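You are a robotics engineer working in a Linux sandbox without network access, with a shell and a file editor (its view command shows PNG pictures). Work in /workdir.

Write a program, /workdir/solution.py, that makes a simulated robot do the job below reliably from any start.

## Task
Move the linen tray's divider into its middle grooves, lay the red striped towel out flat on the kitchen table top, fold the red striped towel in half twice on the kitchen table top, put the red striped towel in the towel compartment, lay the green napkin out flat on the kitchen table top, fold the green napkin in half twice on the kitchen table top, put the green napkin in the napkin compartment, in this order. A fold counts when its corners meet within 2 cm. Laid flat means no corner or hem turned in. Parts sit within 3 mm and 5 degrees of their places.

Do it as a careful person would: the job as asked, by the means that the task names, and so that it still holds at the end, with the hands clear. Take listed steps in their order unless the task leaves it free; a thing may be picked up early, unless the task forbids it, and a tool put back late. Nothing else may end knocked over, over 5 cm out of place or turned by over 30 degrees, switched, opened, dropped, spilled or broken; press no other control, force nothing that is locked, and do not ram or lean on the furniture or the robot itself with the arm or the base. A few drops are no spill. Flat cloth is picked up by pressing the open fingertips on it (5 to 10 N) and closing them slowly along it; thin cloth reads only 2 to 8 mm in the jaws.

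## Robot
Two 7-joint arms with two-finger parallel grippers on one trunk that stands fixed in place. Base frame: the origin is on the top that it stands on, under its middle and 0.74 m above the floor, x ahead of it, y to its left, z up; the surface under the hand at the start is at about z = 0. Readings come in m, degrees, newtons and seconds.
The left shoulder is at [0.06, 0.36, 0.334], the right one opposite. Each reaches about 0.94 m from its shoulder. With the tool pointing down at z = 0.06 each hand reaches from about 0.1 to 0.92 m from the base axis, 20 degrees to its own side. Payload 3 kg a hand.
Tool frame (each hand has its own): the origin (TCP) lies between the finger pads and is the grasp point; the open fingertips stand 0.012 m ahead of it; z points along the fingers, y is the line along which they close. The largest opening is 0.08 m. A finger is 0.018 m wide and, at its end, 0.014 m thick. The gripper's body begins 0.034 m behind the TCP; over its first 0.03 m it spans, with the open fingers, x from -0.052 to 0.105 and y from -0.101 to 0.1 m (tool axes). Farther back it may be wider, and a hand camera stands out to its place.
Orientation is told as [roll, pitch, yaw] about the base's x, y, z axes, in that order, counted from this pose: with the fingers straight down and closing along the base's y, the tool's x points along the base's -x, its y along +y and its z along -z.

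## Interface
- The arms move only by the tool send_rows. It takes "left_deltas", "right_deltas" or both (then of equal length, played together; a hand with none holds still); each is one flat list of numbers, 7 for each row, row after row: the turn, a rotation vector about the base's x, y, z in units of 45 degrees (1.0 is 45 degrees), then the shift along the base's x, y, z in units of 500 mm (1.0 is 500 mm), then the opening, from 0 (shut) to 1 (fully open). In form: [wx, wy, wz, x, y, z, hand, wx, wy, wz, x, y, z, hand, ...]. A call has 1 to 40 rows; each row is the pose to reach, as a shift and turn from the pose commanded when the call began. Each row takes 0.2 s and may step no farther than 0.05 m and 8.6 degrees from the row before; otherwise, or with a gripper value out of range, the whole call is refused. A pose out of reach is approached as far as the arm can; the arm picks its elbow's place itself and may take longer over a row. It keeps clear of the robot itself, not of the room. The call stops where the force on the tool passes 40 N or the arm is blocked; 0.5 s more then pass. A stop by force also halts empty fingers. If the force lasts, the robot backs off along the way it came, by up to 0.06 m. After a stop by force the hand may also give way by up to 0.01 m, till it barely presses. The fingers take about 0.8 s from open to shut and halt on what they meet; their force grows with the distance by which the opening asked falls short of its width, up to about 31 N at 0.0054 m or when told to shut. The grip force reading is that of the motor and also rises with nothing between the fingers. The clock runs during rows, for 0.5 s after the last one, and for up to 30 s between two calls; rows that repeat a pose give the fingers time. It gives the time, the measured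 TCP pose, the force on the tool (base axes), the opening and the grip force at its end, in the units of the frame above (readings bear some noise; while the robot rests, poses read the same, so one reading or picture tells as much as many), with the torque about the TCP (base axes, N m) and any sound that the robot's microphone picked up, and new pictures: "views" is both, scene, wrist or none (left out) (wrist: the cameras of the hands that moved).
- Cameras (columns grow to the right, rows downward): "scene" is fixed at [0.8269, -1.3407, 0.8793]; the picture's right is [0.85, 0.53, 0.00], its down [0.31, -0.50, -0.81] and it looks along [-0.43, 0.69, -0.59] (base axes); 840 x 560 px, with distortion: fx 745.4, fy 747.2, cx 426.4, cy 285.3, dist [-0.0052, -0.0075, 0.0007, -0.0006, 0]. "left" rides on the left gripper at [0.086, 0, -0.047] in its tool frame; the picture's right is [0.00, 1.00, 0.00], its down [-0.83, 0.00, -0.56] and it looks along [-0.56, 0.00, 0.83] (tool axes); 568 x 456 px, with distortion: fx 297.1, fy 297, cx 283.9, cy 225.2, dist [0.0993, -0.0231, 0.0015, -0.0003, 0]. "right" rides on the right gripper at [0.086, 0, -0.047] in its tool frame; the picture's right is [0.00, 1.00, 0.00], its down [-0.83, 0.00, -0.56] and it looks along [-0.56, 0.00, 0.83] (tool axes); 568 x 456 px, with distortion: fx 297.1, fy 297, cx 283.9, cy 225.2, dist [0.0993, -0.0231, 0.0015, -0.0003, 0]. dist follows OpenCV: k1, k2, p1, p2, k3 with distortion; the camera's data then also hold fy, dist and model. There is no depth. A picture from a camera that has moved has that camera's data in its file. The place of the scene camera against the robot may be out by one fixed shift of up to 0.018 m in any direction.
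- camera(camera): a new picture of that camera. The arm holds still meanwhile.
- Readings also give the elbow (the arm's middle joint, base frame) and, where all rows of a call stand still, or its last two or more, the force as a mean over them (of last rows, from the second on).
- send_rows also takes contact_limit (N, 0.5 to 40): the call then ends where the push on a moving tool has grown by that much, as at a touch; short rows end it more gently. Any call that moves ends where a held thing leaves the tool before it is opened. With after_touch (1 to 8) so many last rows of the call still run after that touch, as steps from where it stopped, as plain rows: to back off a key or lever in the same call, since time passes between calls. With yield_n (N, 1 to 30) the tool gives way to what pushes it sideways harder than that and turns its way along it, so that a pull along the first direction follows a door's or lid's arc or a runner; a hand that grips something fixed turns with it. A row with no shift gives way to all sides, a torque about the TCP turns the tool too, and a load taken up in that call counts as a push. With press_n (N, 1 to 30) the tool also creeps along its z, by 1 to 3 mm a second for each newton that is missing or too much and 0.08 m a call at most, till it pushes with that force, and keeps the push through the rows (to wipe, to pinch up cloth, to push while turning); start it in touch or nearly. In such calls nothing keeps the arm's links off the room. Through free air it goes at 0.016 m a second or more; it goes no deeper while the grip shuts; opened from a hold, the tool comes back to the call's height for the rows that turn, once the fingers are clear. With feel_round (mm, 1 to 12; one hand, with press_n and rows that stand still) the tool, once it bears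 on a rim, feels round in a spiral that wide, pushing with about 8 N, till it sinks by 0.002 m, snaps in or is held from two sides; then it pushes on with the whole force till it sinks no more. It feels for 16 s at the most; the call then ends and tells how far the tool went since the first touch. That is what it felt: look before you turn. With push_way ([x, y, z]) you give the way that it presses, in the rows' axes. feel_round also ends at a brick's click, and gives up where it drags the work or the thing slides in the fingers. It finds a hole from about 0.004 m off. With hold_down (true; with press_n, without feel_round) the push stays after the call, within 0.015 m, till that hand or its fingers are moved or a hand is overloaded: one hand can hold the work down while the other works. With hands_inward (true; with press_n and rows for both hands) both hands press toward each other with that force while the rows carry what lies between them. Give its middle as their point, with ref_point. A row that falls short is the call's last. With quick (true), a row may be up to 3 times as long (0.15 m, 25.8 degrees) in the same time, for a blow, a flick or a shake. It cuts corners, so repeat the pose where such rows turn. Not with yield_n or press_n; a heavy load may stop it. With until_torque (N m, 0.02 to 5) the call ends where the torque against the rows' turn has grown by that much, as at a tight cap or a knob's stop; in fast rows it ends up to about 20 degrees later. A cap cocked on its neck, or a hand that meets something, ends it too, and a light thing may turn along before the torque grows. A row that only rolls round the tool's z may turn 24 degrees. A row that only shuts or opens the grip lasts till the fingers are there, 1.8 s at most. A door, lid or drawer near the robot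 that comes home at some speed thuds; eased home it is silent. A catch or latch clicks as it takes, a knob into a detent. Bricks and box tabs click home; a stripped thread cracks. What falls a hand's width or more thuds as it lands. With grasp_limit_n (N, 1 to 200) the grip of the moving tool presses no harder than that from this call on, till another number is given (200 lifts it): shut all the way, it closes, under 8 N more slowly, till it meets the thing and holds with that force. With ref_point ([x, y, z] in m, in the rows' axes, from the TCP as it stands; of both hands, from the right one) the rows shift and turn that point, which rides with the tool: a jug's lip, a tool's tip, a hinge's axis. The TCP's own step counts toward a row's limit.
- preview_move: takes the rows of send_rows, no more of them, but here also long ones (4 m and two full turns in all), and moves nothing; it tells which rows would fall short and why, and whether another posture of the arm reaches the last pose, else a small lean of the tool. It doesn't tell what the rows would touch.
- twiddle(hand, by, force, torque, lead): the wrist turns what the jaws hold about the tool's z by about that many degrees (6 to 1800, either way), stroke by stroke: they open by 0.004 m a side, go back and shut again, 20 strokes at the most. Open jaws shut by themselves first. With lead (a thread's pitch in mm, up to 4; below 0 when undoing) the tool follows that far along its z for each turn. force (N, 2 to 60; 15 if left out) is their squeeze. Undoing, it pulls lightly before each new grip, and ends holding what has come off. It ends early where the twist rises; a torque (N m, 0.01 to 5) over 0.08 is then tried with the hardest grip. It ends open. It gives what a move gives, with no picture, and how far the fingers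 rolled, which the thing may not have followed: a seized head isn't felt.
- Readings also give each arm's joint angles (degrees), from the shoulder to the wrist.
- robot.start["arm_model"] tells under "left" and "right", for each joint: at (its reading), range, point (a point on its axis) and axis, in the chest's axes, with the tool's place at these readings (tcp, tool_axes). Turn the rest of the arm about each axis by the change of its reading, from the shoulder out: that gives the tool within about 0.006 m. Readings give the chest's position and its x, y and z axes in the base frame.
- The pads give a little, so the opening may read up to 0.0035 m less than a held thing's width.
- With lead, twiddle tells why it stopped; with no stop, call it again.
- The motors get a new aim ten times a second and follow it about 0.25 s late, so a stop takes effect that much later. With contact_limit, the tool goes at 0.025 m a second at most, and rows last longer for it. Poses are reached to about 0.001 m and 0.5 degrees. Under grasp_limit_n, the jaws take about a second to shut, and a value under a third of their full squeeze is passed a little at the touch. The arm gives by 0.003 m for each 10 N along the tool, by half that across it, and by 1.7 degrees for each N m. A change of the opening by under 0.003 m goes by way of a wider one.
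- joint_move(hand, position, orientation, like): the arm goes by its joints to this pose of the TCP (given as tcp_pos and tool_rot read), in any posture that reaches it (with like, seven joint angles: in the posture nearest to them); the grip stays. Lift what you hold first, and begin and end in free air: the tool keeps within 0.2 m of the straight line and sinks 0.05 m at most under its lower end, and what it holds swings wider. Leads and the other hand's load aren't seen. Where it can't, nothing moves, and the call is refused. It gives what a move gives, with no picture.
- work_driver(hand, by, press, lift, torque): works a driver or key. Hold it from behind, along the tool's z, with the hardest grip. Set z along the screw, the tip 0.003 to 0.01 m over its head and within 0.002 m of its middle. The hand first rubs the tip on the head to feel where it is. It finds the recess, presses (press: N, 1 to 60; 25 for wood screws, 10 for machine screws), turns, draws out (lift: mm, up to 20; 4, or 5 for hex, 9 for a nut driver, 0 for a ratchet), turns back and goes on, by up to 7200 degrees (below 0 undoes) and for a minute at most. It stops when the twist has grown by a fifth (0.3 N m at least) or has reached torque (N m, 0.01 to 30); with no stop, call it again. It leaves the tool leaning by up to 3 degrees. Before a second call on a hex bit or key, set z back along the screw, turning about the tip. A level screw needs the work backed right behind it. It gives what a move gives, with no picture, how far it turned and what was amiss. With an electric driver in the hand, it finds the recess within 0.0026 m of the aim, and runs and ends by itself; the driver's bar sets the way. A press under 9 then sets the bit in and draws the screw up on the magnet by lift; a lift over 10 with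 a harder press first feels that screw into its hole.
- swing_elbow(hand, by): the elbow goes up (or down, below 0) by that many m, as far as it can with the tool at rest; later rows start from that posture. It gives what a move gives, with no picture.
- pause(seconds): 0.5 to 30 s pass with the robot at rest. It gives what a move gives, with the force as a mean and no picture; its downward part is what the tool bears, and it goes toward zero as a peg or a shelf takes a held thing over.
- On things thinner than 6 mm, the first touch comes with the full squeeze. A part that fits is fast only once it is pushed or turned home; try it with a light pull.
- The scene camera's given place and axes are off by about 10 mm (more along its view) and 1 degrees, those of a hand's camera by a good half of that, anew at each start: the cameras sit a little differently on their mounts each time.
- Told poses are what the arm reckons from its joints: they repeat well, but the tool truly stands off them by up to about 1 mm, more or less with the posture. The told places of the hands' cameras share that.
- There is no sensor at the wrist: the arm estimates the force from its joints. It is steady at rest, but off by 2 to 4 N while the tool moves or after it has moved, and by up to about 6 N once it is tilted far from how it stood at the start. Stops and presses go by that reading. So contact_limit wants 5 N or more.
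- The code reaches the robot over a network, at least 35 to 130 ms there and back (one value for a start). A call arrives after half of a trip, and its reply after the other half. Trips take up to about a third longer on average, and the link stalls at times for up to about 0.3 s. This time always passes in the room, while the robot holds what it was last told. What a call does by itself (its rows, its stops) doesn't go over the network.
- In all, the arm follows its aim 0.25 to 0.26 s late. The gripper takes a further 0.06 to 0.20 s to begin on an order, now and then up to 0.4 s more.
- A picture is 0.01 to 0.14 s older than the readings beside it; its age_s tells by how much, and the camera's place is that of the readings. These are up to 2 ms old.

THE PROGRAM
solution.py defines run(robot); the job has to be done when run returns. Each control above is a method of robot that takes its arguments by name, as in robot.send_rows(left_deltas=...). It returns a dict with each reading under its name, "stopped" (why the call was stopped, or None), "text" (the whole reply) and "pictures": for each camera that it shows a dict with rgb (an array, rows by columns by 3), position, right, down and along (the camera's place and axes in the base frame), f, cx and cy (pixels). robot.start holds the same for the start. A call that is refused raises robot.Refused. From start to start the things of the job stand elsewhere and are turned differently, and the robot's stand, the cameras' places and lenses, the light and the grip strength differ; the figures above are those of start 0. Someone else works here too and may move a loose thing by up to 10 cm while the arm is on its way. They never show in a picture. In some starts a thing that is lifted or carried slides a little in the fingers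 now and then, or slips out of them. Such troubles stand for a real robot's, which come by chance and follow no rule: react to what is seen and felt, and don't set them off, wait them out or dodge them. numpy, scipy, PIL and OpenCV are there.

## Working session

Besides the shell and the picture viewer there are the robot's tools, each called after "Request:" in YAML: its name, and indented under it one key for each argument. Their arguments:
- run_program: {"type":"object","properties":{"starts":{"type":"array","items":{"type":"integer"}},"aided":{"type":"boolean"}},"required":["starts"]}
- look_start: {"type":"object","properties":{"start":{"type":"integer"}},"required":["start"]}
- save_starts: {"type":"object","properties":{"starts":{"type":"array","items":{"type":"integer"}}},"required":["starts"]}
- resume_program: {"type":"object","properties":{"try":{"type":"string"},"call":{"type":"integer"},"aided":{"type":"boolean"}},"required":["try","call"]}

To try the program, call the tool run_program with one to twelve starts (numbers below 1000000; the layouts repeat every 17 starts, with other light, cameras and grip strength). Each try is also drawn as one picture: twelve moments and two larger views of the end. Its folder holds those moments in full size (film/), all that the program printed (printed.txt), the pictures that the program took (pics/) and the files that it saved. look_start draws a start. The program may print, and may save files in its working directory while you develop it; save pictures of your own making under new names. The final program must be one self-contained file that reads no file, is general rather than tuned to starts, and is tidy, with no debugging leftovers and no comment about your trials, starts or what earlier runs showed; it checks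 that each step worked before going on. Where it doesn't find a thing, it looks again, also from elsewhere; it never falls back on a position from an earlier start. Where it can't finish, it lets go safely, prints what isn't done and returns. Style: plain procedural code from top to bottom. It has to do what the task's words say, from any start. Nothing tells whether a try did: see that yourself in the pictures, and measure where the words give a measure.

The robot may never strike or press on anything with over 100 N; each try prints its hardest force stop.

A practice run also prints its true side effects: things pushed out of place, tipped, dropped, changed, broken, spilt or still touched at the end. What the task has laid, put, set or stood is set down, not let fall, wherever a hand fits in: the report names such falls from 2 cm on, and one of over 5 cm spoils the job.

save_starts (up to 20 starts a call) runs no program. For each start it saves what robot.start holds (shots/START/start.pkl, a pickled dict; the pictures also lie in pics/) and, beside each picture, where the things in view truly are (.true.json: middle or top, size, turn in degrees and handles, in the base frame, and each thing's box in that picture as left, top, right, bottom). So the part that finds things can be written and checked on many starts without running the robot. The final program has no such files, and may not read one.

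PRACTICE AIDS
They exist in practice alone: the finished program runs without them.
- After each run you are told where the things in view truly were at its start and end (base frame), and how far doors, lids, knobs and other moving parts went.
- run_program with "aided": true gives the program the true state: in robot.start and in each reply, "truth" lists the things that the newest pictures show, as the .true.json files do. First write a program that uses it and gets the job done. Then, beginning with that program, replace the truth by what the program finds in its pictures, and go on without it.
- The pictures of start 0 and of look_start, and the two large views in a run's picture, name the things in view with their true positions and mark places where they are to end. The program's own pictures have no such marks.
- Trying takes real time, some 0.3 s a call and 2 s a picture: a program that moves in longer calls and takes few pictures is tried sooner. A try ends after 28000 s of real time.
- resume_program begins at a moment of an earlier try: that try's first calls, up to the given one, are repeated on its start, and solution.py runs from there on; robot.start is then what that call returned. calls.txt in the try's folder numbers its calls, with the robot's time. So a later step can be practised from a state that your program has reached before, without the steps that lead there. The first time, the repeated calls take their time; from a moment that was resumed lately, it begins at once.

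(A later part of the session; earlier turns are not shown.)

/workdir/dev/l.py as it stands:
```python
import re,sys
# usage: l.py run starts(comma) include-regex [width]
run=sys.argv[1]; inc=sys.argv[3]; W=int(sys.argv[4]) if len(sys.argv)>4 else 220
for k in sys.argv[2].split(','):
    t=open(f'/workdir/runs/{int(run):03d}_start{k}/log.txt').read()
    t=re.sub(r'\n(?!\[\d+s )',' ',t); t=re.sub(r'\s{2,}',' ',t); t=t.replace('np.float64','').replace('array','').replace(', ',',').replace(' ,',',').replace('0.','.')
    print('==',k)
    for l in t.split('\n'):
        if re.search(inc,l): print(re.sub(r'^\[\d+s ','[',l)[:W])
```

```bash
cd /workdir; cat src/b_vision.py src/c_room.py
```

```text
# ---------------------------------------------------------------- cameras

MM = 0.001


def remount(pic, fix):
    """The picture with its camera's place corrected by a turn and a shift in the camera's own axes."""
    return {**pic, 'axes': Rotation.from_rotvec(fix[:3]).as_matrix() @ pic['axes'],
            'position': pic['position'] + fix[3:] @ pic['axes']}


def picture(hand, tag=''):
    raw = call('camera', camera=hand)['pictures'][hand]
    pic = {'rgb': np.ascontiguousarray(raw['rgb']), 'hand': hand, 'opening': jaws(hand), 'tool': (tcp(hand), axes(hand)),
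           'position': np.array(raw['position'], float),
           'axes': np.array([raw['right'], raw['down'], raw['along']], float),
           'lens': np.array([[raw['f'], 0, raw['cx']], [0, raw.get('fy', raw['f']), raw['cy']], [0, 0, 1]], float),
           'dist': np.array(raw.get('dist', np.zeros(5)), float)}
    pic = remount(pic, S['mount'][hand])
    dev_save(pic, tag)
    return pic


def pixels(pic, points):
    q = (np.asarray(points, float) - pic['position']) @ pic['axes'].T
    depth = np.maximum(q[..., 2], 1e-3)
    x, y = q[..., 0] / depth, q[..., 1] / depth
    k1, k2, p1, p2, k3 = pic['dist']
    r2 = x * x + y * y
    swell = 1 + r2 * (k1 + r2 * (k2 + r2 * k3))
    u = pic['lens'][0, 0] * (x * swell + 2 * p1 * x * y + p2 * (r2 + 2 * x * x)) + pic['lens'][0, 2]
    v = pic['lens'][1, 1] * (y * swell + p1 * (r2 + 2 * y * y) + 2 * p2 * x * y) + pic['lens'][1, 2]
    return np.where((r2 < 2.2)[..., None], np.stack([u, v], -1), -99.0)


def on_table(pic, uv):
    flat = cv2.undistortPoints(np.asarray(uv, float).reshape(-1, 1, 2), pic['lens'], pic['dist']).reshape(-1, 2)
    rays = np.c_[flat, np.ones(len(flat))] @ pic['axes']
    return (pic['position'] - rays * (pic['position'][2] / rays[:, 2:]))[:, :2]


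def clear_of_fingers(pic):
    """The pixels that the hand's own fingers do not cover."""
    clear = np.ones(pic['rgb'].shape[:2], np.uint8)
    clear[:2] = clear[-2:] = clear[:, :2] = clear[:, -2:] = 0
    origin, turn = pic['tool']
    for side in (-1, 1):
        finger = np.array([(x, side * (pic['opening'] / 2 + y), z) for x in (-0.01, 0.01)
                           for y, z in ((-0.002, 0.0125), (0.014, 0.0125), (-0.001, -0.016), (0.012, -0.033), (0.023, -0.02), (0.027, -0.027))])
        uv = pixels(pic, origin + finger @ turn.T)
        cv2.fillConvexPoly(clear, cv2.convexHull(uv[uv[:, 1] > 0].astype(np.int32)), 0)
    return clear


def redraw(pic, points):
    """The colours that the picture shows at a grid of points, and which of them it shows."""
    uv = pixels(pic, points).astype(np.float32)
    rgb = cv2.remap(pic['rgb'], uv, None, cv2.INTER_LINEAR).astype(np.float32)
    return rgb, cv2.remap(clear_of_fingers(pic), uv, None, cv2.INTER_NEAREST) > 0


def grid(box, z):
    """Points a millimetre apart in a level box (x from, x to, y from, y to): rows along x, columns along y."""
    x, y = np.meshgrid(np.arange(box[0], box[1], MM), np.arange(box[2], box[3], MM), indexing='ij')
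    return np.stack([x, y, np.full_like(x, z)], -1)


def blur(image, sigma):
    return cv2.GaussianBlur(image.astype(np.float32), (0, 0), sigma)


def morph(mask, operation, size):
    disc = cv2.getStructuringElement(cv2.MORPH_ELLIPSE, (2 * size + 1, 2 * size + 1))
    return cv2.morphologyEx(mask.astype(np.uint8), operation, disc) > 0


def colours(rgb, sigma=0.9):
    """Hue in degrees, saturation and brightness."""
    rgb = blur(rgb, sigma)
    r, g, b = rgb[..., 0], rgb[..., 1], rgb[..., 2]
    bright = np.maximum(np.maximum(r, g), b)
    hue = np.degrees(np.arctan2(np.sqrt(3) * (g - b), 2 * r - g - b))
    return hue, (bright - np.minimum(np.minimum(r, g), b)) / (bright + 1), bright


def wooden(pic, rgb):
    hue, saturation, bright = colours(rgb, 1.5)
    wood_hue, wood_saturation = S['wood'][pic['hand']]
    return (np.abs(hue - wood_hue + 1) < 5.5) & (saturation > wood_saturation - 0.17) & (bright > 25)


def learn_wood(pic, box):
    rgb, seen = redraw(pic, grid(box, 0))
    hue, saturation, _ = colours(rgb, 1.5)
    S['wood'][pic['hand']] = float(np.median(hue[seen])), float(np.median(saturation[seen]))


def grain(pic, box):
    rgb, seen = redraw(pic, grid(box, 0))
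    light = np.log(rgb[..., 0] + rgb[..., 1] + 8)
    bare = morph(morph(wooden(pic, rgb), cv2.MORPH_CLOSE, 2) & seen, cv2.MORPH_ERODE, 5)
    return np.clip(blur(light, 1) - blur(light, 4), -0.06, 0.06), bare


def grain_matches(one, two, box, reach):
    """Where patches of the table's grain lie in two views, and how firmly each is fixed in each direction."""
    (first, bare_first), (second, bare_second) = one, two
    half, rim = 24, 24 + reach
    matches = []
    for i in range(rim, first.shape[0] - rim, 20):
        for j in range(rim, first.shape[1] - rim, 20):
            patch = np.s_[i - half:i + half + 1, j - half:j + half + 1]
            if not (bare_first[patch].all() and bare_second[patch].all()):
                continue
            fit = cv2.matchTemplate(second[i - rim:i + rim + 1, j - rim:j + rim + 1], first[patch], cv2.TM_CCOEFF_NORMED)
            a, b = np.unravel_index(np.argmax(fit), fit.shape)
            if fit[a, b] < 0.6 or not (0 < a < 2 * reach and 0 < b < 2 * reach):
                continue
            n = fit[a - 1:a + 2, b - 1:b + 2]
            skew = (n[0, 0] + n[2, 2] - n[0, 2] - n[2, 0]) / 4
            peak = -np.array([[n[0, 1] + n[2, 1] - 2 * n[1, 1], skew], [skew, n[1, 0] + n[1, 2] - 2 * n[1, 1]]])
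            firmness, directions = np.linalg.eigh(peak)
            if firmness[0] > 1e-3:
                shift = np.clip(np.linalg.solve(peak, [(n[2, 1] - n[0, 1]) / 2, (n[1, 2] - n[1, 0]) / 2]), -1, 1)
                p = np.array([box[0] + i * MM, box[2] + j * MM])
                matches.append((at(p, 0), at(p + (shift + [a - reach, b - reach]) * MM, 0),
                                (directions * np.sqrt(firmness / firmness[1])).T))
    return matches


def mount_error(pics, box):
    """The correction of a hand camera's place that makes its views of the table's grain agree."""
    fix = np.zeros(6)
    for reach in (20, 5):
        fixed = [remount(pic, fix) for pic in pics]
        grains = [grain(pic, box) for pic in fixed]
        pairs = []
        for a in range(len(pics)):
            for b in range(a):
                matches = grain_matches(grains[a], grains[b], box, reach)
                if matches:
                    p, q, weight = map(np.array, zip(*matches))
                    pairs.append((pics[a], pixels(fixed[a], p), pics[b], pixels(fixed[b], q), weight))
        for scale in (4.0, 1.0, 0.4):
            fix = least_squares(disagreement, fix, args=(pairs,), loss='cauchy', f_scale=scale, x_scale=0.005).x
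    log('mount', np.degrees(fix[:3]), fix[3:], [len(p[1]) for p in pairs], np.median(np.abs(disagreement(fix, pairs))))
    return fix


def disagreement(fix, pairs):
    gaps = [np.einsum('nij,nj->ni', weight, on_table(remount(one, fix), u) - on_table(remount(two, fix), v)).ravel()
            for one, u, two, v, weight in pairs]
    return np.concatenate(gaps + [0.04 * fix]) / MM


# ---------------------------------------------------------------- seeing cloth

def dyed(pic, cloth, hue, saturation, bright):
    """Where the cloth's own colour shows."""
    wood_hue = S['wood'][pic['hand']][0]
    vivid = saturation * bright > 5
    if cloth == 'towel':
        return vivid & (hue < wood_hue - 12) & (hue > -35) & (saturation > 0.2)
    return vivid & (hue > wood_hue + 24) & (hue < 165) & (saturation > 0.12)


def over_table(p, margin=0.0):
    table = S['table']
    return (p[..., 0] < table['front'] - margin) & (p[..., 1] < table['left'] - margin) & (p[..., 1] > table['right'] + margin)


def see_cloth(pic, cloth, box, z=0.002):
    """The outline of the cloth as it lies in the box, or None."""
    points = grid(box, z)
    rgb, seen = redraw(pic, points)
    hue, saturation, bright = colours(rgb)
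    colour = morph(seen & over_table(points, -0.08) & dyed(pic, cloth, hue, saturation, bright), cv2.MORPH_OPEN, 1)
    mask = colour
    if cloth == 'towel':
        stripes = seen & over_table(points, 0.003) & ~over_tray(points, 0.004) & morph(colour, cv2.MORPH_DILATE, 15)
        stripes &= (saturation < S['wood'][pic['hand']][1] - 0.2) & (bright > 45)
        mask = colour | morph(stripes, cv2.MORPH_OPEN, 1)
    mask = morph(mask, cv2.MORPH_CLOSE, 10 if over_tray(points[colour]).sum() > colour.sum() / 2 else 4)
    contours = cv2.findContours(mask.astype(np.uint8), cv2.RETR_EXTERNAL, cv2.CHAIN_APPROX_NONE)[0]
    contour = max(contours, key=cv2.contourArea, default=None)
    if contour is None or cv2.contourArea(contour) < 400:
        return None
    mask = cv2.drawContours(np.zeros(mask.shape, np.uint8), [contour], -1, 1, -1) > 0
    cells = contour[:, 0, ::-1]
    unseen = morph(np.pad(~seen, 1, constant_values=True), cv2.MORPH_DILATE, 5)[1:-1, 1:-1]
    shape = {'box': box, 'mask': mask, 'area': mask.sum() * MM * MM, 'middle': points[mask].mean(0)[:2],
             'cut': unseen[cells[:, 0], cells[:, 1]].any(), 'unseen': unseen, 'outline': evenly(cells * MM + [box[0], box[2]])}
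    shape['corners'] = corners_of(shape)
    shape['stripes'] = stripe_directions(mask, colour) if cloth == 'towel' else None
    return shape


def evenly(loop):
    """A closed line, counterclockwise, with its points a millimetre apart."""
    if np.sum(loop[:, 0] * np.roll(loop[:, 1], -1) - loop[:, 1] * np.roll(loop[:, 0], -1)) < 0:
        loop = loop[::-1]
    loop = (np.roll(loop, 1, 0) + loop + np.roll(loop, -1, 0)) / 3
    loop = np.r_[loop, loop[:1]]
    run = np.r_[0, np.cumsum(np.linalg.norm(np.diff(loop, axis=0), axis=1))]
    marks = np.arange(0, run[-1], MM)
    return np.c_[np.interp(marks, run, loop[:, 0]), np.interp(marks, run, loop[:, 1])]


def lookup(shape, layer, p):
    cell = np.round((np.asarray(p) - [shape['box'][0], shape['box'][2]]) / MM).astype(int)
    return layer[np.clip(cell[..., 0], 0, layer.shape[0] - 1), np.clip(cell[..., 1], 0, layer.shape[1] - 1)]


def line_through(points):
    """A point of the best line, its direction from the first point to the last, and the points' scatter about it."""
    middle = points.mean(0)
    direction = np.linalg.svd(points - middle, full_matrices=False)[2][0]
    direction *= np.sign(direction @ (points[-1] - points[0])) or 1
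    return middle, direction, float(np.std((points - middle) @ across(direction)))


def crossing(p, d, q, e):
    sine = across(e) @ d
    return p + d * (across(e) @ (q - p)) / sine if abs(sine) > 0.05 else (p + q) / 2


def corners_of(shape):
    """The outline's jutting corners: place, the directions of both edges, angle, and how far from clean each is."""
    line = shape['outline']
    count = len(line)
    back, ahead = np.roll(line, 22, 0) - line, np.roll(line, -22, 0) - line
    angle = np.degrees(np.arctan2(back[:, 1], back[:, 0]) - np.arctan2(ahead[:, 1], ahead[:, 0])) % 360
    corners = []
    for k in np.flatnonzero(angle < 135):
        if np.argmin(angle[np.arange(k - 15, k + 16) % count]) != 15 or lookup(shape, shape['unseen'], line[k]):
            continue
        p, d, rough_back = line_through(line[(k - np.arange(7, 40)) % count])
        q, e, rough_ahead = line_through(line[(k + np.arange(7, 40)) % count])
        point = crossing(p, d, q, e)
        blunt = np.linalg.norm(line - point, axis=1).min()
        opening = (heading(d) - heading(e)) % 360
        corners.append({'at': point if blunt < 0.008 else line[k], 'index': k, 'back': d, 'ahead': e, 'angle': opening,
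                        'flaw': abs(opening - 90) / 25 + blunt / 0.012 + (rough_back + rough_ahead) / 0.004})
    return corners


def rectangle_of(shape):
    """The four corners of the outline's rectangle (near right, far right, far left, near left) and how well it fits."""
    line = shape['outline']
    quad = cv2.boxPoints(cv2.minAreaRect((line / MM).astype(np.float32))).astype(float) * MM
    quad = quad[np.argsort([wrap(heading(p - quad.mean(0))) for p in quad])]
    sides = []
    for a, b in zip(quad, np.roll(quad, -1, 0)):
        along, inward = (line - a) @ unit(b - a), (line - a) @ across(unit(b - a))
        near = line[(inward < 0.03) & (along > 0.15 * gap(a, b)) & (along < 0.85 * gap(a, b))]
        sides.append(line_through(near)[:2] if len(near) > 10 else (a, unit(b - a)))
    quad = np.array([crossing(*sides[k - 1], *sides[k]) for k in range(4)])
    missing = [np.linalg.norm(line - p, axis=1).min() for p in quad]
    inside = [cv2.pointPolygonTest((quad / MM).astype(np.float32), tuple(p / MM), True) * MM for p in line[::4]]
    return {'quad': quad, 'missing': np.array(missing), 'stray': float(np.abs(inside).max()),
            'depth': (gap(quad[0], quad[1]) + gap(quad[2], quad[3])) / 2,
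            'length': (gap(quad[1], quad[2]) + gap(quad[3], quad[0])) / 2}


def stripe_directions(mask, colour):
    """The direction in which the towel's stripes run at each place."""
    inner = morph(mask, cv2.MORPH_ERODE, 6)
    dx, dy = np.gradient(blur(colour, 2.0))
    return np.degrees(np.arctan2(blur(2 * dx * dy * inner, 12), blur((dx * dx - dy * dy) * inner, 12))) / 2 + 90


def hanging_end(pic, cloth, top):
    """The height of the lowest point of a cloth that hangs from top, or None."""
    sideways = at(across(unit(top[:2] - pic['position'][:2])), 0)
    z, offset = np.meshgrid(np.arange(top[2] - 0.08, 0, -MM), np.arange(-0.17, 0.17, MM), indexing='ij')
    rgb, seen = redraw(pic, at(top, 0) + offset[..., None] * sideways + z[..., None] * UP)
    mask = morph(seen & dyed(pic, cloth, *colours(rgb, 1.2)), cv2.MORPH_OPEN, 1)
    count, labels = cv2.connectedComponents(morph(mask, cv2.MORPH_DILATE, 10 if cloth == 'towel' else 4).astype(np.uint8))
    sizes = np.bincount(labels[mask], minlength=count)
    return float(z[mask & (labels == np.argmax(sizes))].min()) if sizes.max() > 1200 else None


# ---------------------------------------------------------------- seeing the table and the tray

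TRAY_LENGTH, TRAY_WIDTH, TRAY_WALL, TRAY_RIM, TRAY_FLOOR = 0.424, 0.276, 0.011, 0.055, 0.006
DIVIDER_TOP = 0.084


def table_edge(pic, box, axis):
    """Where an edge of the table crosses a box: its x (axis 0) or its y (axis 1)."""
    rgb, seen = redraw(pic, grid(box, 0))
    hue, saturation, _ = colours(rgb)
    pale = np.ma.median(np.ma.array(hue / 10 - saturation / 0.2, mask=~seen), axis=1 - axis)
    wood = np.ma.array(wooden(pic, rgb), mask=~seen).mean(axis=1 - axis)
    inner, outer = (np.s_[:-6], np.s_[6:]) if box[2 * axis] > 0 else (np.s_[6:], np.s_[:-6])
    step = (np.ma.minimum(pale[outer] - pale[inner], 3) * wood[inner] * (1 - wood[outer])).filled(0)
    if step.max() < 0.1:
        raise Trouble('an edge of the table was not found')
    return box[2 * axis] + (np.argmax(step) + 3) * MM


def in_tray(tray, along, sideways, z):
    """Points given in the tray's own axes."""
    along, sideways, z = np.broadcast_arrays(along, sideways, z)
    xy = tray['middle'] + along[..., None] * tray['along'] + sideways[..., None] * across(tray['along'])
    return np.concatenate([xy, z[..., None]], -1)


def over_tray(p, margin=0.0):
    d = np.asarray(p)[..., :2] - S['tray']['middle']
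    along = S['tray']['along']
    return (np.abs(d @ along) < TRAY_LENGTH / 2 + margin) & (np.abs(d @ across(along)) < TRAY_WIDTH / 2 + margin)


def lightness(pic, points):
    rgb, seen = redraw(pic, points)
    return np.log(rgb[..., 1] + 6), seen


def rim_fit(pic, middle, angle, reach, cell):
    """The best place near middle for the tray's rim, a light band on all four sides, at one angle, and how well it fits."""
    tray = {'middle': middle, 'along': toward(angle)}
    m, n, r, w = [int(round(size / cell)) for size in (TRAY_LENGTH / 2, TRAY_WIDTH / 2, reach, TRAY_WALL)]
    i, j = np.ogrid[-m - r - 4:m + r + 5, -n - r - 4:n + r + 5]
    light, seen = lightness(pic, in_tray(tray, i * cell, j * cell, TRAY_RIM))
    di, dj = [np.clip(d * MM / cell, -0.03, 0.03) * morph(seen, cv2.MORPH_ERODE, 3) for d in np.gradient(blur(light, 1))]
    di, dj = cv2.blur(di.astype(np.float32), (2 * n + 1, 1)), cv2.blur(dj.astype(np.float32), (1, 2 * m + 1))
    i, j = np.ogrid[m + 4:m + 2 * r + 5, n + 4:n + 2 * r + 5]
    sides = [di[i - m, j] - di[i - m + w, j], di[i + m - w, j] - di[i + m, j],
             dj[i, j - n] - dj[i, j - n + w], dj[i, j + n - w] - dj[i, j + n]]
    fit = blur(np.prod(np.maximum(sides, 0.001), axis=0) ** 0.25, 0.7) / 0.06
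    a, b = np.unravel_index(np.argmax(fit), fit.shape)
    return float(fit[a, b]), angle, in_tray(tray, (a - r) * cell, (b - r) * cell, 0.0)[:2]


def see_tray(pic):
    """The tray's middle and its long direction, or None."""
    fit, angle, middle = max((rim_fit(pic, pic['position'][:2], a, 0.16, 2 * MM) for a in range(-44, 45, 2)), key=lambda f: f[0])
    fits, angles, middles = map(np.array, zip(*[rim_fit(pic, middle, angle + a, 0.006, MM) for a in np.arange(-3, 3.1, 0.2)]))
    fit, weights = fits.max(), np.maximum(fits - 0.85 * fits.max(), 0)
    angle, middle = np.average(angles, weights=weights), middles[np.argmax(fits)]
    log('tray', fit, angle, middle)
    return {'middle': middle, 'along': toward(angle)} if fit > 0.35 else None


def trough(values, offsets, width):
    """The offset of the trough that runs through a grid of values (a row for each offset), and its depth."""
    profile = np.median(values, axis=1)
    cells = int(width / (offsets[1] - offsets[0]))
    smooth = np.convolve(profile, np.ones(cells) / cells, 'same')
    contrast = np.minimum(np.roll(smooth, cells), np.roll(smooth, -cells)) - smooth
    k = 2 * cells + np.argmax(contrast[2 * cells:-2 * cells])
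    near = np.s_[k - cells:k + cells + 1]
    weight = np.clip((smooth[k] + contrast[k] - profile[near]) / max(contrast[k], 1e-3) - 0.3, 1e-6, 0.4)
    return float(weight @ offsets[near] / weight.sum()), float(contrast[k])


def see_grooves(pic, tray):
    """The tray with its middle refined on the pair of middle grooves; None if they do not show."""
    offsets = np.arange(-0.03, 0.03, 0.00025)
    ends = []
    for side in (-1, 1):
        wall = side * (TRAY_WIDTH / 2 - 0.009)
        light, _ = lightness(pic, in_tray(tray, offsets[:, None], wall, np.linspace(0.025, 0.05, 12)))
        offset, contrast = trough(light, offsets, 0.007)
        log('groove', offset, contrast)
        if contrast < 0.12:
            return None
        ends.append(in_tray(tray, offset, wall, 0.0)[:2])
    return {**tray, 'middle': (ends[0] + ends[1]) / 2}


def see_divider(pic, tray):
    """Roughly how far along the tray the divider stands: where it is much redder than the tray."""
    offsets = np.arange(-TRAY_LENGTH / 2, TRAY_LENGTH / 2, MM)
    rgb, _ = redraw(pic, in_tray(tray, offsets[:, None], np.linspace(-0.1, 0.1, 40), DIVIDER_TOP - 0.004))
    hue = np.median(colours(rgb)[0], axis=1)
    brown = np.flatnonzero(hue < 0.6 * hue.min() + 0.4 * np.median(hue))
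    log('divider', offsets[brown[[0, -1]]], np.median(hue) - hue.min())
    if np.median(hue) - hue.min() < 5:
        return None
    eye = (pic['position'][:2] - tray['middle']) @ tray['along']
    ends = offsets[brown[[0, -1]]] + [0.003, -0.003]
    return float(ends[np.argmax(np.abs(ends - eye))])


def see_divider_edge(pic, tray, rough):
    """From straight above: how far along the tray the divider's top edge is, or None."""
    offsets = np.arange(rough - 0.025, rough + 0.025, 0.00025)
    rgb, _ = redraw(pic, in_tray(tray, offsets[:, None], np.linspace(-0.04, 0.04, 40), DIVIDER_TOP))
    offset, contrast = trough(colours(rgb)[0], offsets, 0.006)
    log('divider edge', offset, contrast)
    return offset if contrast > 3 else None


def word_match(ink, word):
    """How much a patch of ink, with its line running along the rows, looks like a word."""
    page = cv2.putText(np.zeros((90, 400), np.uint8), word, (10, 70), cv2.FONT_HERSHEY_SIMPLEX, 2, 255, 7)
    x, y, w, h = cv2.boundingRect(page)
    page = blur(cv2.resize(page[y:y + h, x:x + w], ink.shape[::-1], interpolation=cv2.INTER_AREA), 1.5)
    return max(np.corrcoef(blur(ink, 1.5).ravel(), view.ravel())[0, 1] for view in (page, page[::-1, ::-1]))


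def read_labels(pic, tray):
    """For each cloth, the half of the tray that bears its label: 1 for the far one, -1 for the near one."""
    votes = 0
    for half in (-1, 1):
        along, sideways = np.meshgrid(half * 0.055 + np.arange(-0.04, 0.04, MM), np.arange(-0.11, 0.11, MM), indexing='ij')
        light = blur(lightness(pic, in_tray(tray, along, sideways, TRAY_FLOOR))[0], 0.7)
        ink = cv2.morphologyEx(light, cv2.MORPH_BLACKHAT, np.ones((9, 9), np.uint8))
        x, y, w, h = cv2.boundingRect(morph(ink > 0.4 * np.percentile(ink, 98), cv2.MORPH_OPEN, 1).astype(np.uint8))
        ink = np.minimum(ink[y:y + h, x:x + w], 0.6 * np.percentile(ink, 98))
        votes += half * (word_match(ink, 'TOWELS') - word_match(ink, 'NAPKINS'))
        log('label', half, w, h, word_match(ink, 'TOWELS'), word_match(ink, 'NAPKINS'))
    return {'towel': 1 if votes > 0 else -1, 'napkin': -1 if votes > 0 else 1}
```

```bash
cd /workdir; nproc; grep -v "^$" runs/027_start14/log.txt | cut -c1-260 | head -50; cd dev; python l.py 027 "3 7 10 13 15 16" "CARRY|PUT|STOWED" 420 2>&1 | head -60
```

```text
2
[0s 0.0 c0] lane 14
[5s 3.3 c2] elbow [-37.7, -10.9, 52.2, 127.9, -9.0, 87.6, -30.5] L [0.452, 0.298, 0.313] [0, 34, -45] F[0, 0, 0] w0.0799 g0 q[-38, -10, 52, 127, -9, 88, -30]
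[15s 7.3 c6] elbow [-43.8, -6.9, 55.3, 144.4, 22.8, 50.0, 40.0] L [0.471, 0.251, 0.194] [0, 14, 45] F[0, 0, 2] w0.0799 g0 q[-43, -7, 55, 144, 22, 50, 39]
[39s 12.7 c11] mount [0.4846, 0.48, 0.1344] [-0.0091, 0.0006, -0.0033] [161, 239, 104] 0.0579
[41s 12.7 c11] mount [0.2555, -0.6499, -0.4643] [0.0011, 0.0004, -0.0041] [215, 216, 119] 0.0569
[56s 23.4 c13] UNFLIP [-65.1, -39.3, 112.6, 90.8, 14.8, 97.0, -46.0] L [0.35, -0.119, 0.315] [0, 31, -90] F[1, 3, 1] w0.0799 g0 q[67, 20, -4, 90, -11, 96, -25]
[58s 23.4 c14] table {'front': 0.606, 'left': 0.535, 'right': -0.899} {'left': [29.5817, 0.7306], 'right': [30.9166, 0.6893]}
[65s 26.5 c16] tray 0.6449 -0.2645 [0.3538, -0.0975]
[65s 26.5 c16] divider [-0.115, -0.101] 9.7835
[65s 26.5 c16] groove -0.0014 0.9087
[65s 26.5 c16] groove -0.0015 0.2055
[65s 26.5 c16] divider [-0.113, -0.099] 9.6299
[70s 29.7 c18] divider edge -0.1106 7.2741
[77s 32.8 c20] div grip L [0.242, -0.097, 0.059] [0, 0, -90] F[0, 1, 1] w0.0057 g22 q[69, 21, 0, 138, 0, 20, -21] [0.2, 0.1, -90.3] -90.2645
[90s 38.3 c23]    !! stopped in row 7 (left hand): the force on the tool changed by as much as was asked; the commanded pose now li [] L [0.352, -0.097, 0.105] [0, 0, -90] F[-1, 0, 0] w0.0057 g22 q[59, 20, -1, 129, 0, 30, -33]
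[90s 38.3 c23] lowered 0.1003 L [0.352, -0.097, 0.105] [0, 0, -90] F[-1, 0, 0] w0.0057 g22 q[59, 20, -1, 129, 0, 30, -33]
[90s 38.3 c23] SEAT 0 0 0 no
[109s 44.8 c25]    !! stopped in row 10 (left hand): the force on the tool changed by as much as was asked; the commanded pose now l [] L [0.386, 0.235, 0.053] [0, 0, -90] F[0, 1, 1] w0.0057 g22 q[37, 10, -12, 163, 15, 7, -80]
[109s 44.8 c25] lowered 0.0343 L [0.386, 0.235, 0.053] [0, 0, -90] F[0, 1, 1] w0.0057 g22 q[37, 10, -12, 163, 15, 7, -80]
[131s 52.9 c29]    !! stopped in row 7 (left hand): the force on the tool changed by as much as was asked; the commanded pose now li [] L [0.353, -0.097, 0.106] [0, 0, -90] F[0, 0, 1] w0.0057 g22 q[61, 20, -4, 128, 2, 30, -35]
[131s 52.9 c29] lowered 0.1001 L [0.353, -0.097, 0.106] [0, 0, -90] F[0, 0, 1] w0.0057 g22 q[61, 20, -4, 128, 2, 30, -35]
[131s 52.9 c29] SEAT 0 0 -0.5 no
[147s 59.4 c31]    !! stopped in row 10 (left hand): the force on the tool changed by as much as was asked; the commanded pose now l [] L [0.386, 0.235, 0.053] [0, 0, -90] F[0, 0, 0] w0.0057 g22 q[41, 10, -14, 162, 20, 7, -84]
[147s 59.4 c31] lowered 0.0341 L [0.386, 0.235, 0.053] [0, 0, -90] F[0, 0, 0] w0.0057 g22 q[41, 10, -14, 162, 20, 7, -84]
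[157s 63.4 c34]    !! stopped in row 8 (left hand): the held thing left the tool; the commanded pose is now the measured one [] L [0.373, 0.12, 0.125] [0, 0, -90] F[0, 0, 0] w0.0 g17 q[54, -1, -17, 157, 0, 23, -52]
[157s 63.4 c34] TROUBLE stopped in row 8 (left hand): the held thing left the tool; the commanded pose is now the measured one
[168s 68.1 c38] tray 0.6646 -0.2832 [0.3531, -0.0976]
[168s 68.1 c38] divider [-0.212, 0.199] 3.838
[173s 68.1 c39] tray 0.6728 -0.252 [0.353, -0.0976]
[173s 68.1 c39] divider [-0.212, 0.199] 3.7851
[178s 68.1 c40] tray 0.6731 -0.2591 [0.3531, -0.0976]
[178s 68.1 c40] divider [-0.212, 0.199] 3.7754
[183s 68.1 c41] tray 0.6694 -0.2644 [0.3531, -0.0976]
[183s 68.1 c41] divider [-0.212, 0.199] 3.6204
[189s 68.1 c42] tray 0.6707 -0.2712 [0.353, -0.0976]
[189s 68.1 c42] divider [-0.212, 0.199] 3.8613
[189s 68.1 c42] STOPPED Traceback (most recent call last):
  File "solution.py", line 1760, in run
    set_divider()
    ~~~~~~~~~~~^^
  File "solution.py", line 884, in set_divider
    raise Trouble('the divider is not in its middle grooves')
<run_path>.Trouble: the divider is not in its middle grooves
[199s 82.4 c44] elbow [39.7, -25.4, -70.2, 131.6, -27.9, 60.6, -74.5] L [0.46, 0.639, 0.3] [0, 0, -60] F[0, 0, 0] w0.0799 g0 q[8, -10, -41, 132, -9, 55, -88]
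[199s 82.4 c44] END ['the divider', 'the towel', 'the napkin']
Traceback (most recent call last):
  File "/workdir/dev/l.py", line 5, in <module>
    t=open(f'/workdir/runs/{int(run):03d}_start{k}/log.txt').read()
      ~~~~^^^^^^^^^^^^^^^^^^^^^^^^^^^^^^^^^^^^^^^^^^^^^^^^^^
FileNotFoundError: [Errno 2] No such file or directory: '/workdir/runs/027_start3 7 10 13 15 16/log.txt'
```

```bash
cd /workdir/dev; cat l.py s.py g1.py mock.py ed.py; cat ../build.sh; ls ../runs | tail -30 | tr '\n' ' '
```

```text
import re,sys
# usage: l.py run starts(comma) include-regex [width]
run=sys.argv[1]; inc=sys.argv[3]; W=int(sys.argv[4]) if len(sys.argv)>4 else 220
for k in sys.argv[2].split(','):
    t=open(f'/workdir/runs/{int(run):03d}_start{k}/log.txt').read()
    t=re.sub(r'\n(?!\[\d+s )',' ',t); t=re.sub(r'\s{2,}',' ',t); t=t.replace('np.float64','').replace('array','').replace(', ',',').replace(' ,',',').replace('0.','.')
    print('==',k)
    for l in t.split('\n'):
        if re.search(inc,l): print(re.sub(r'^\[\d+s ','[',l)[:W])
import re,sys
# compact story: s.py run starts
run=sys.argv[1]
for k in sys.argv[2].split(','):
    t=open(f'/workdir/runs/{int(run):03d}_start{k}/log.txt').read()
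    t=re.sub(r'\n(?!\[\d+s )',' ',t); t=re.sub(r'\s{2,}',' ',t); t=t.replace('np.float64','').replace(', ',',')
    out=[]
    for l in t.split('\n'):
        m=re.match(r'\[\d+s (\d+)\.\d c(\d+)\] +(.*)',l)
        if not m: continue
        c,n,b=m.groups(); w=b.split(' ')
        f=lambda x:x.replace('0.','.')
        if w[0]=='lane': out.append(re.sub("[{}']",'',b[5:])[:90]+'\n ')
        elif w[0]=='SEAT': out.append('seat:'+w[-1])
        elif w[0]=='PINCH': out.append(w[2]+re.search(r' w(\S+)',b).group(1).replace('0.00','').replace('0.0','X') if w[1]=='ok' else w[2]+'miss')
        elif w[0]=='STATE': out.append(f'\n  {c}s[{w[1][0]} {w[-1]}]')
        elif w[0]=='HANG': out.append('hang'+f(w[1][:5]))
        elif w[0] in('HEM','NEXT'): out.append(w[0].lower()+w[1][:3]+({'True':'far','False':'near'}.get(w[2],'') if w[0]=='HEM' else ''))
        elif w[0]=='edge' and w[1]=='spot': out.append('e'+w[2][:3])
        elif w[0]=='TAUT': out.append('T'+f(w[1][:5]))
        elif w[0]=='TROUBLE': out.append('!'+re.sub(r' [LR] \[.*','',b[8:])[:70]+'!')
        elif w[0]=='!!' and 'as much as' not in b: out.append('('+('reach:'+re.sub(r'.*can: ','',b)[:60] if 'out of reach' in b else '40N' if 'at 40 N' in b else b[3:75])+')')
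        elif w[0]=='Traceback': out.append('TB '+b[-50:])
        elif w[0] in('FOLD','TWO','PLOW','CARRY','PUT','STOWED','FETCH','RESHUT','hung','OUT','SLID'): out.append(w[0] if w[0]!='RESHUT' else '*')
        elif w[0].isupper() and w[0] not in('RECT','SPAN'): out.append(f(b[:40]))
    L=' '.join(out).split('\n'); o2=[]; prev=None
    for l in L:
        key=re.sub(r'[\d.]+','',l)
        if key==prev and '!' in l: o2[-1]+='+'
        elif l.strip(): o2.append(l.replace('stopped in row','row').replace('the arm was blocked (arm near the other','BLOCKED').replace('the arm would meet','meet').replace('the held thing left the tool','LEFT TOOL'))
        prev=key
    print('==',k,'\n'.join(o2))
import re,sys,glob,ast,numpy as np
rows=[]
for run in sys.argv[1].split(','):
  for f in sorted(glob.glob(f'/workdir/runs/{int(run):03d}_start*/log.txt')):
    t=open(f).read(); t=re.sub(r'\n(?!\[\d+s )',' ',t)
    for l in t.split('\n'):
        m=re.match(r'\[\d+s (\d+)\.\d c\d+\] RECT (\[\[.*?\]\]) (\[.*?\]) (\S+) (\S+) (\S+) (\S+) (.*)',l)
        if not m: continue
        q=np.array(ast.literal_eval(m[2]))*1000; miss=np.array(ast.literal_eval(m[3]))*1000; stray,L,Dp=[float(m[i])*1000 for i in (4,5,6)]
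        tr=ast.literal_eval(m[8]); c=np.array(tr[0])*1000
        d=np.linalg.norm(c[:,None]-c,axis=2)
        for name,(l,dp) in dict(T1=(215,315),N1=(161,322),T2=(215,157.5),N2=(161,161)).items():
            if abs(L-l)<15 and abs(Dp-dp)<18 and miss.max()<20 and stray<20:
                g=np.sort(d,1)[:,1].max() if name[1]=='1' else d.max()
                n=np.linalg.norm
                print(name,f.split('/')[-2][1:],m[1],'gap %3d'%g,'| right %4d left %4d near %4d far %4d'%(n(q[0]-q[1])-dp,n(q[3]-q[2])-dp,n(q[0]-q[3])-l,n(q[1]-q[2])-l),'miss',miss.round().astype(int),'stray %d'%stray,'diag %d'%(n(q[0]-q[2])-n(q[1]-q[3])),'zmax %d'%c[:,2].max())
# dry run of the new steps against an ideal robot
from o import *
import copy
class R:
    Refused=type('Refused',(Exception,),{})
    def send_rows(s,**k):
        out={'stopped':None,'text':'','clock':S['now']['clock']+1}
        for h in HANDS:
            if h+'_deltas' in k:
                r=np.array(k[h+'_deltas']).reshape(-1,7); assert 1<=len(r)<=40
                st_=np.diff(np.r_[np.zeros((1,7)),r],axis=0); assert np.linalg.norm(st_[:,3:6],axis=1).max()*0.5<=0.05, 'step'
                T=[Rotation.from_rotvec(x[:3]*45,degrees=True) for x in np.r_[np.zeros((1,7)),r]]
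                assert max(np.degrees((b*a.inv()).magnitude()) for a,b in zip(T,T[1:]))<=8.6,'turn'
                out[h+'_tcp_pos']=(tcp(h)+r[-1,3:6]*0.5).tolist()
                out[h+'_tool_rot']=Rotation.from_matrix(T[-1].as_matrix()@axes(h)@FINGERS_DOWN).as_euler('xyz',degrees=True).tolist()
                out[h+'_gripper_width']=max(r[-1,6]*0.08,next(W)if h=='right' and r[-1,6]==0 and jaws(h)>0.007 else jaws(h) if jaws(h)<0.007 else 0.003); out[h+'_grasp_force']=30
        return out
    def pause(s,**k): return {'stopped':None,'text':''}
    swing_elbow=joint_move=pause
import itertools
picture=lambda *a:None
g=globals()
import o
for name,val in dict(picture=lambda *a:None,still_there=lambda *a:True,find_tray=lambda:None,dev_call=lambda r:None).items(): setattr(o,name,val)
for f,cloth,step in (('10:167','towel','smooth'),('3:536','napkin','smooth'),('9:209','napkin',0),('5:520','napkin',1),('5:562','napkin',2),('0:321','towel',1),('0:370','towel',2)):
    k,t=map(int,f.split(':')); fs=sorted(glob.glob(f'/workdir/runs/026_start{k}/s*find.pkl')); cs=[pickle.load(open(x,'rb'))['now']['clock'] for x in fs]
    d=load(fs[int(np.argmin(np.abs(np.array(cs)-t)))]); S['robot']=R(); S['one layer']=0.002; W=itertools.chain([0.002,0.002],itertools.repeat(0.004))
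    sh=see_cloth(d['pic'],cloth,box_round(bench(),0.33)); c0=S['now']['clock']
    if step=='smooth': smooth_corners(cloth,sh)
    elif step==2: put_away(cloth,sh)
    else: fold(cloth,sh,step)
    print(f,step,'calls',S['now']['clock']-c0)
class F:
    def __init__(s,name): s.p='/workdir/src/'+name; s.t=open(s.p).read()
    def sub(s,a,b):
        assert s.t.count(a)==1,(s.t.count(a),a)
        s.t=s.t.replace(a,b); return s
    def span(s,a,b,new):
        i=s.t.index(a); j=s.t.index(b,i) if b else len(s.t)
        s.t=s.t[:i]+new+s.t[j:]; return s
    def __enter__(s): return s
    def __exit__(s,e,*a):
        if e is None: open(s.p,'w').write(s.t)
#!/bin/bash
cd /workdir; cat src/[a-z]_*.py > solution.py; python3 -c "import ast;ast.parse(open('solution.py').read())" && python3 -m pyflakes solution.py 2>/dev/null; wc -l solution.py
023_start6 023_start7 023_start8 023_start9 024_start0 025_start1 026_start0 026_start1 026_start10 026_start11 026_start2 026_start3 026_start4 026_start5 026_start6 026_start7 026_start8 026_start9 027_start0 027_start1 027_start10 027_start11 027_start12 027_start13 027_start14 027_start15 027_start16 027_start3 027_start6 027_start7 
```

```bash
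cd /workdir/dev; python l.py 027 0,3,6,7,10,11,13,15,16 "CARRY|PUT|STOWED" 330 | sed -E 's/ F\[[^]]*\]//g; s/ g[0-9]+ q\[[^]]*\]//g'; python g1.py 26,27; grep -h "SEAT\|div grip" ../runs/02[2-7]_start*/log.txt | awk '{$1="";$2="";$3="";print}' | sed -E 's/F\[.*q\[[^]]*\]//' | grep -v "SEAT 0 0 0 yes" | grep -c . 
```

```text
== 0
[474.1 c246] CARRY L [.586,-.003,.265] [0,-8,-89] w.0039 R [.586,-.19,.264] [0,-8,90] w.0061 [[.567,-.199,.114],[.592,-.202,.107],[.601,-.202,.112],[.564,-.201,.115]]
[478.8 c248] PUT L [.4,-.003,.054] [0,-8,-90] w.0039 R [.4,-.19,.054] [0,-8,89] w.0061 [[.528,-.205,.008],[.531,-.207,.014],[.53,-.206,.021],[.522,-.207,.007]]
[487.2 c253] STOWED [[[.528,-.205,.007],[.53,-.207,.015],[.529,-.206,.022],[.522,-.207,.007]],.26] {'quad': [[.3852,-.2089],[.5326,-.2039],[.5328,.009],[.3841,.0097]],'missing': [.0023,.0013,.0015,.0015],'stray': .0037,'depth': .1481,'length': .2157}
== 3
[381.9 c201] CARRY L [.375,.004,.268] [0,-14,-90] w.0025 R [.374,-.122,.268] [0,-13,89] w.0034 [[.38,-.139,.104],[.384,-.133,.107],[.385,-.141,.112],[.371,-.137,.106]]
[386.9 c203] PUT L [.198,.004,.047] [7,-19,-91] w.0025 R [.199,-.12,.047] [8,3,90] w.0034 [[.332,-.153,.008],[.336,-.143,.015],[.338,-.144,.016],[.33,-.15,.007]]
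[394.9 c208] STOWED [[[.33,-.153,.008],[.333,-.143,.016],[.335,-.145,.017],[.328,-.151,.007]],.26] {'quad': [[.1716,-.1412],[.335,-.151],[.3441,.0132],[.1791,.0181]],'missing': [.0001,.0043,.0031,.0007],'stray': .0038,'depth': .1644,'length': .1619}
== 6
== 7
[715.0 c363] CARRY L [.372,.004,.268] [0,-14,-90] w.0023 R [.372,-.121,.267] [0,-14,89] w.0034 [[.386,-.139,.105],[.379,-.121,.124],[.362,-.134,.104],[.393,-.13,.112]]
[719.4 c365] PUT L [.196,.004,.046] [8,-19,-91] w.0023 R [.196,-.12,.047] [8,4,90] w.0034 [[.333,-.15,.019],[.313,-.131,.009],[.326,-.153,.01],[.326,-.138,.027]]
[727.6 c370] STOWED [[[.331,-.15,.019],[.312,-.13,.009],[.324,-.154,.009],[.324,-.138,.027]],.26] {'quad': [[.1675,-.1413],[.3283,-.1516],[.3376,.0135],[.1689,.0179]],'missing': [.0016,.0016,.0027,.0031],'stray': .0031,'depth': .165,'length': .1623}
== 10
[347.2 c186] CARRY L [.585,-.006,.267] [0,-8,-90] w.005 R [.584,-.191,.264] [0,-8,89] w.0064 [[.587,-.203,.107],[.586,-.202,.105],[.568,-.204,.11],[.597,-.201,.111]]
[352.0 c188] PUT L [.4,-.006,.053] [0,-8,-89] w.005 R [.399,-.19,.055] [0,-8,89] w.0064 [[.53,-.205,.009],[.529,-.206,.008],[.523,-.21,.008],[.531,-.204,.013]]
[36.6 c194] STOWED [[[.53,-.205,.009],[.529,-.206,.008],[.523,-.209,.008],[.529,-.205,.013]],.28] {'quad': [[.3702,-.21],[.5232,-.204],[.5219,.0094],[.3713,.0084]],'missing': [.0017,.0007,.0017,.0016],'stray': .0053,'depth': .1519,'length': .2159}
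[739.9 c394] CARRY L [.373,.004,.269] [0,-14,-90] w.0026 R [.372,-.123,.267] [0,-13,89] w.0042 [[.376,-.139,.105],[.38,-.137,.11],[.36,-.137,.105],[.37,-.139,.105]]
[744.9 c396] PUT L [.197,.004,.046] [8,-19,-91] w.0026 R [.196,-.122,.046] [8,3,90] w.0042 [[.332,-.152,.018],[.278,-.144,.026],[.325,-.159,.007],[.331,-.152,.013]] 
== 11
== 13
[336.3 c174] CARRY L [.374,.002,.268] [0,-14,-90] w.0031 R [.373,-.123,.268] [0,-14,90] w.004 [[.363,-.137,.105],[.379,-.136,.107],[.37,-.14,.104],[.367,-.142,.105]]
[34.9 c176] PUT L [.198,.001,.046] [7,-19,-91] w.0031 R [.198,-.122,.046] [8,3,90] w.004 [[.328,-.155,.007],[.336,-.144,.01],[.335,-.151,.007],[.333,-.153,.007]]
== 15
[429.6 c207] CARRY L [.374,.002,.268] [0,-13,-90] w.0032 R [.375,-.125,.267] [0,-14,89] w.004 [[.378,-.136,.104],[.379,-.134,.109],[.367,-.137,.103],[.377,-.137,.105]]
[434.3 c209] PUT L [.198,.002,.046] [8,-19,-91] w.0032 R [.198,-.124,.046] [8,4,90] w.004 [[.337,-.147,.012],[.334,-.142,.012],[.327,-.16,.007],[.333,-.151,.012]]
== 16
[579.9 c297] CARRY L [.371,.004,.268] [0,-14,-90] w.0023 R [.37,-.121,.267] [0,-14,90] w.0035 [[.382,-.138,.108],[.362,-.136,.105],[.373,-.137,.107],[.373,-.136,.104]]
[585.1 c299] PUT L [.196,.004,.047] [7,-19,-91] w.0023 R [.195,-.12,.046] [8,3,90] w.0035 [[.334,-.147,.008],[.327,-.153,.007],[.328,-.153,.008],[.335,-.147,.007]]
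[592.8 c304] STOWED [[[.333,-.147,.009],[.326,-.153,.007],[.327,-.153,.008],[.335,-.147,.007]],.27] {'quad': [[.1681,-.1412],[.3324,-.1557],[.3378,.0126],[.1727,.0175]],'missing': [.0013,.0091,.0025,.0012],'stray': .0055,'depth': .1651,'length': .1635}
T1 26_start0 321 gap   8 | right    3 left    2 near    1 far    2 miss [2 2 2 2] stray 2 diag 0 zmax 6
T2 26_start0 370 gap  15 | right    1 left    2 near    2 far    4 miss [1 2 2 1] stray 5 diag 1 zmax 8
T2 26_start0 419 gap  10 | right  -11 left   -8 near   -1 far    1 miss [3 1 3 1] stray 7 diag 0 zmax 13
T1 26_start10 223 gap  30 | right    6 left    0 near   -6 far    4 miss [7 3 4 4] stray 6 diag 24 zmax 20
T2 26_start10 265 gap  16 | right    2 left    2 near    4 far    4 miss [2 4 3 0] stray 6 diag 1 zmax 7
T2 26_start10 323 gap  13 | right   -9 left   -9 near    0 far    5 miss [0 5 2 2] stray 5 diag -3 zmax 13
N1 26_start11 295 gap   7 | right    1 left    4 near    0 far    0 miss [6 4 1 1] stray 5 diag -1 zmax 2
N2 26_start11 351 gap  10 | right   -1 left    2 near    0 far    1 miss [2 3 2 2] stray 3 diag 0 zmax 5
N2 26_start11 385 gap  11 | right    3 left   -2 near    0 far    1 miss [3 3 4 3] stray 2 diag 8 zmax 6
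T1 26_start2 406 gap  11 | right    3 left    2 near    2 far    2 miss [1 5 1 2] stray 3 diag 1 zmax 8
T2 26_start2 456 gap  20 | right    2 left    1 near    3 far    2 miss [1 1 2 0] stray 4 diag 6 zmax 12
T2 26_start2 503 gap  14 | right  -10 left  -10 near   -1 far    0 miss [2 2 2 1] stray 6 diag 3 zmax 19
T1 26_start4 276 gap  15 | right    3 left    3 near    2 far    3 miss [5 3 2 1] stray 3 diag 3 zmax 15
T2 26_start4 326 gap  12 | right    3 left    1 near    6 far    2 miss [1 1 3 1] stray 3 diag 6 zmax 9
T2 26_start4 375 gap  14 | right   -9 left  -11 near   -1 far    0 miss [2 1 1 0] stray 4 diag 0 zmax 15
N1 26_start5 520 gap   7 | right    0 left    4 near    0 far    0 miss [2 5 1 0] stray 5 diag 5 zmax 6
N2 26_start5 562 gap  13 | right   -3 left    2 near    0 far    0 miss [1 4 3 2] stray 3 diag 6 zmax 12
N2 26_start5 607 gap  25 | right    1 left    4 near   -1 far    0 miss [2 5 3 4] stray 3 diag -8 zmax 17
T1 26_start6 307 gap   6 | right    1 left    3 near    2 far    2 miss [3 2 3 0] stray 3 diag 7 zmax 7
T2 26_start6 362 gap  13 | right    2 left    1 near    6 far    2 miss [1 2 2 1] stray 4 diag 6 zmax 9
T2 26_start6 407 gap  10 | right  -11 left   -8 near    3 far   -2 miss [1 0 2 3] stray 12 diag 5 zmax 13
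N1 26_start7 466 gap  12 | right   12 left    5 near    0 far    0 miss [ 3 12  3  1] stray 7 diag -4 zmax 7
T1 26_start8 263 gap  21 | right   10 left   -3 near   -2 far    0 miss [14  4  1  1] stray 11 diag 13 zmax 6
T1 26_start8 299 gap  25 | right   10 left  -36 near   -5 far    7 miss [12 18  2  2] stray 13 diag -7 zmax 6
T1 26_start8 571 gap  13 | right    7 left    3 near    2 far    3 miss [1 6 1 1] stray 5 diag 2 zmax 13
N1 26_start9 262 gap  23 | right   10 left    5 near    0 far   -2 miss [ 4 10  6  1] stray 8 diag -2 zmax 2
N1 26_start9 547 gap  15 | right    2 left    2 near    0 far   -1 miss [1 2 1 2] stray 4 diag -2 zmax 17
T1 27_start0 390 gap   6 | right    1 left    2 near    1 far    2 miss [2 2 1 2] stray 3 diag -4 zmax 17
T2 27_start0 446 gap  13 | right    4 left    4 near    6 far    2 miss [2 2 2 1] stray 2 diag 4 zmax 12
N1 27_start1 401 gap   5 | right    6 left    0 near   -1 far    0 miss [5 4 1 2] stray 3 diag 0 zmax 3
T1 27_start10 266 gap   6 | right    0 left   -1 near    2 far    4 miss [2 1 3 2] stray 2 diag 2 zmax 4
T2 27_start10 307 gap  13 | right    3 left    3 near    4 far    3 miss [1 1 3 1] stray 3 diag 5 zmax 4
N1 27_start10 661 gap   4 | right    0 left    4 near   -2 far    1 miss [4 3 1 2] stray 3 diag 1 zmax 6
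N2 27_start10 710 gap  11 | right    0 left    3 near    2 far    1 miss [1 2 3 2] stray 2 diag 4 zmax 9
N1 27_start11 528 gap  22 | right   10 left    6 near   -1 far   -7 miss [13  4  4  7] stray 9 diag -2 zmax 10
N1 27_start12 344 gap  18 | right   12 left    4 near   -1 far   -4 miss [ 4 15  1  2] stray 11 diag -9 zmax 2
N1 27_start12 702 gap  57 | right   11 left   16 near   11 far   -6 miss [17  7  1 13] stray 19 diag -5 zmax 16
N1 27_start13 261 gap   3 | right    5 left    0 near   -1 far   -1 miss [4 2 0 1] stray 3 diag 10 zmax 6
N2 27_start13 306 gap  10 | right    1 left    3 near    0 far    1 miss [2 2 2 1] stray 3 diag 7 zmax 3
N2 27_start13 356 gap  13 | right    5 left    8 near    1 far    8 miss [1 4 2 3] stray 2 diag -3 zmax 10
N1 27_start15 342 gap  10 | right    1 left   -2 near   -2 far    0 miss [2 8 1 2] stray 6 diag 0 zmax 9
N2 27_start15 402 gap  13 | right    0 left    2 near    2 far    2 miss [1 5 1 2] stray 3 diag 1 zmax 6
N2 27_start15 450 gap  17 | right    5 left    8 near    2 far    9 miss [0 9 2 4] stray 5 diag -8 zmax 12
N1 27_start16 482 gap   4 | right    1 left    6 near    1 far    0 miss [4 1 2 1] stray 2 diag 0 zmax 3
N1 27_start16 504 gap   4 | right    1 left   -4 near    0 far    1 miss [6 5 2 2] stray 4 diag 0 zmax 3
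N2 27_start16 551 gap  11 | right    1 left    3 near    0 far    2 miss [1 4 3 4] stray 3 diag 0 zmax 2
N1 27_start3 305 gap   7 | right    5 left    4 near    0 far   -1 miss [7 3 2 0] stray 3 diag 5 zmax 6
N2 27_start3 351 gap  16 | right    0 left    4 near    0 far    2 miss [1 4 4 3] stray 2 diag 2 zmax 8
T1 27_start6 432 gap   8 | right    6 left    1 near    2 far    4 miss [1 4 1 2] stray 3 diag 5 zmax 9
T2 27_start6 480 gap  20 | right   -1 left    6 near    3 far    5 miss [ 0  3  4 15] stray 10 diag 7 zmax 11
N1 27_start7 643 gap  27 | right    5 left    3 near    1 far    0 miss [6 3 2 0] stray 3 diag 3 zmax 10
N2 27_start7 686 gap  30 | right    0 left    5 near    0 far    2 miss [1 0 4 3] stray 2 diag 5 zmax 18
36
```

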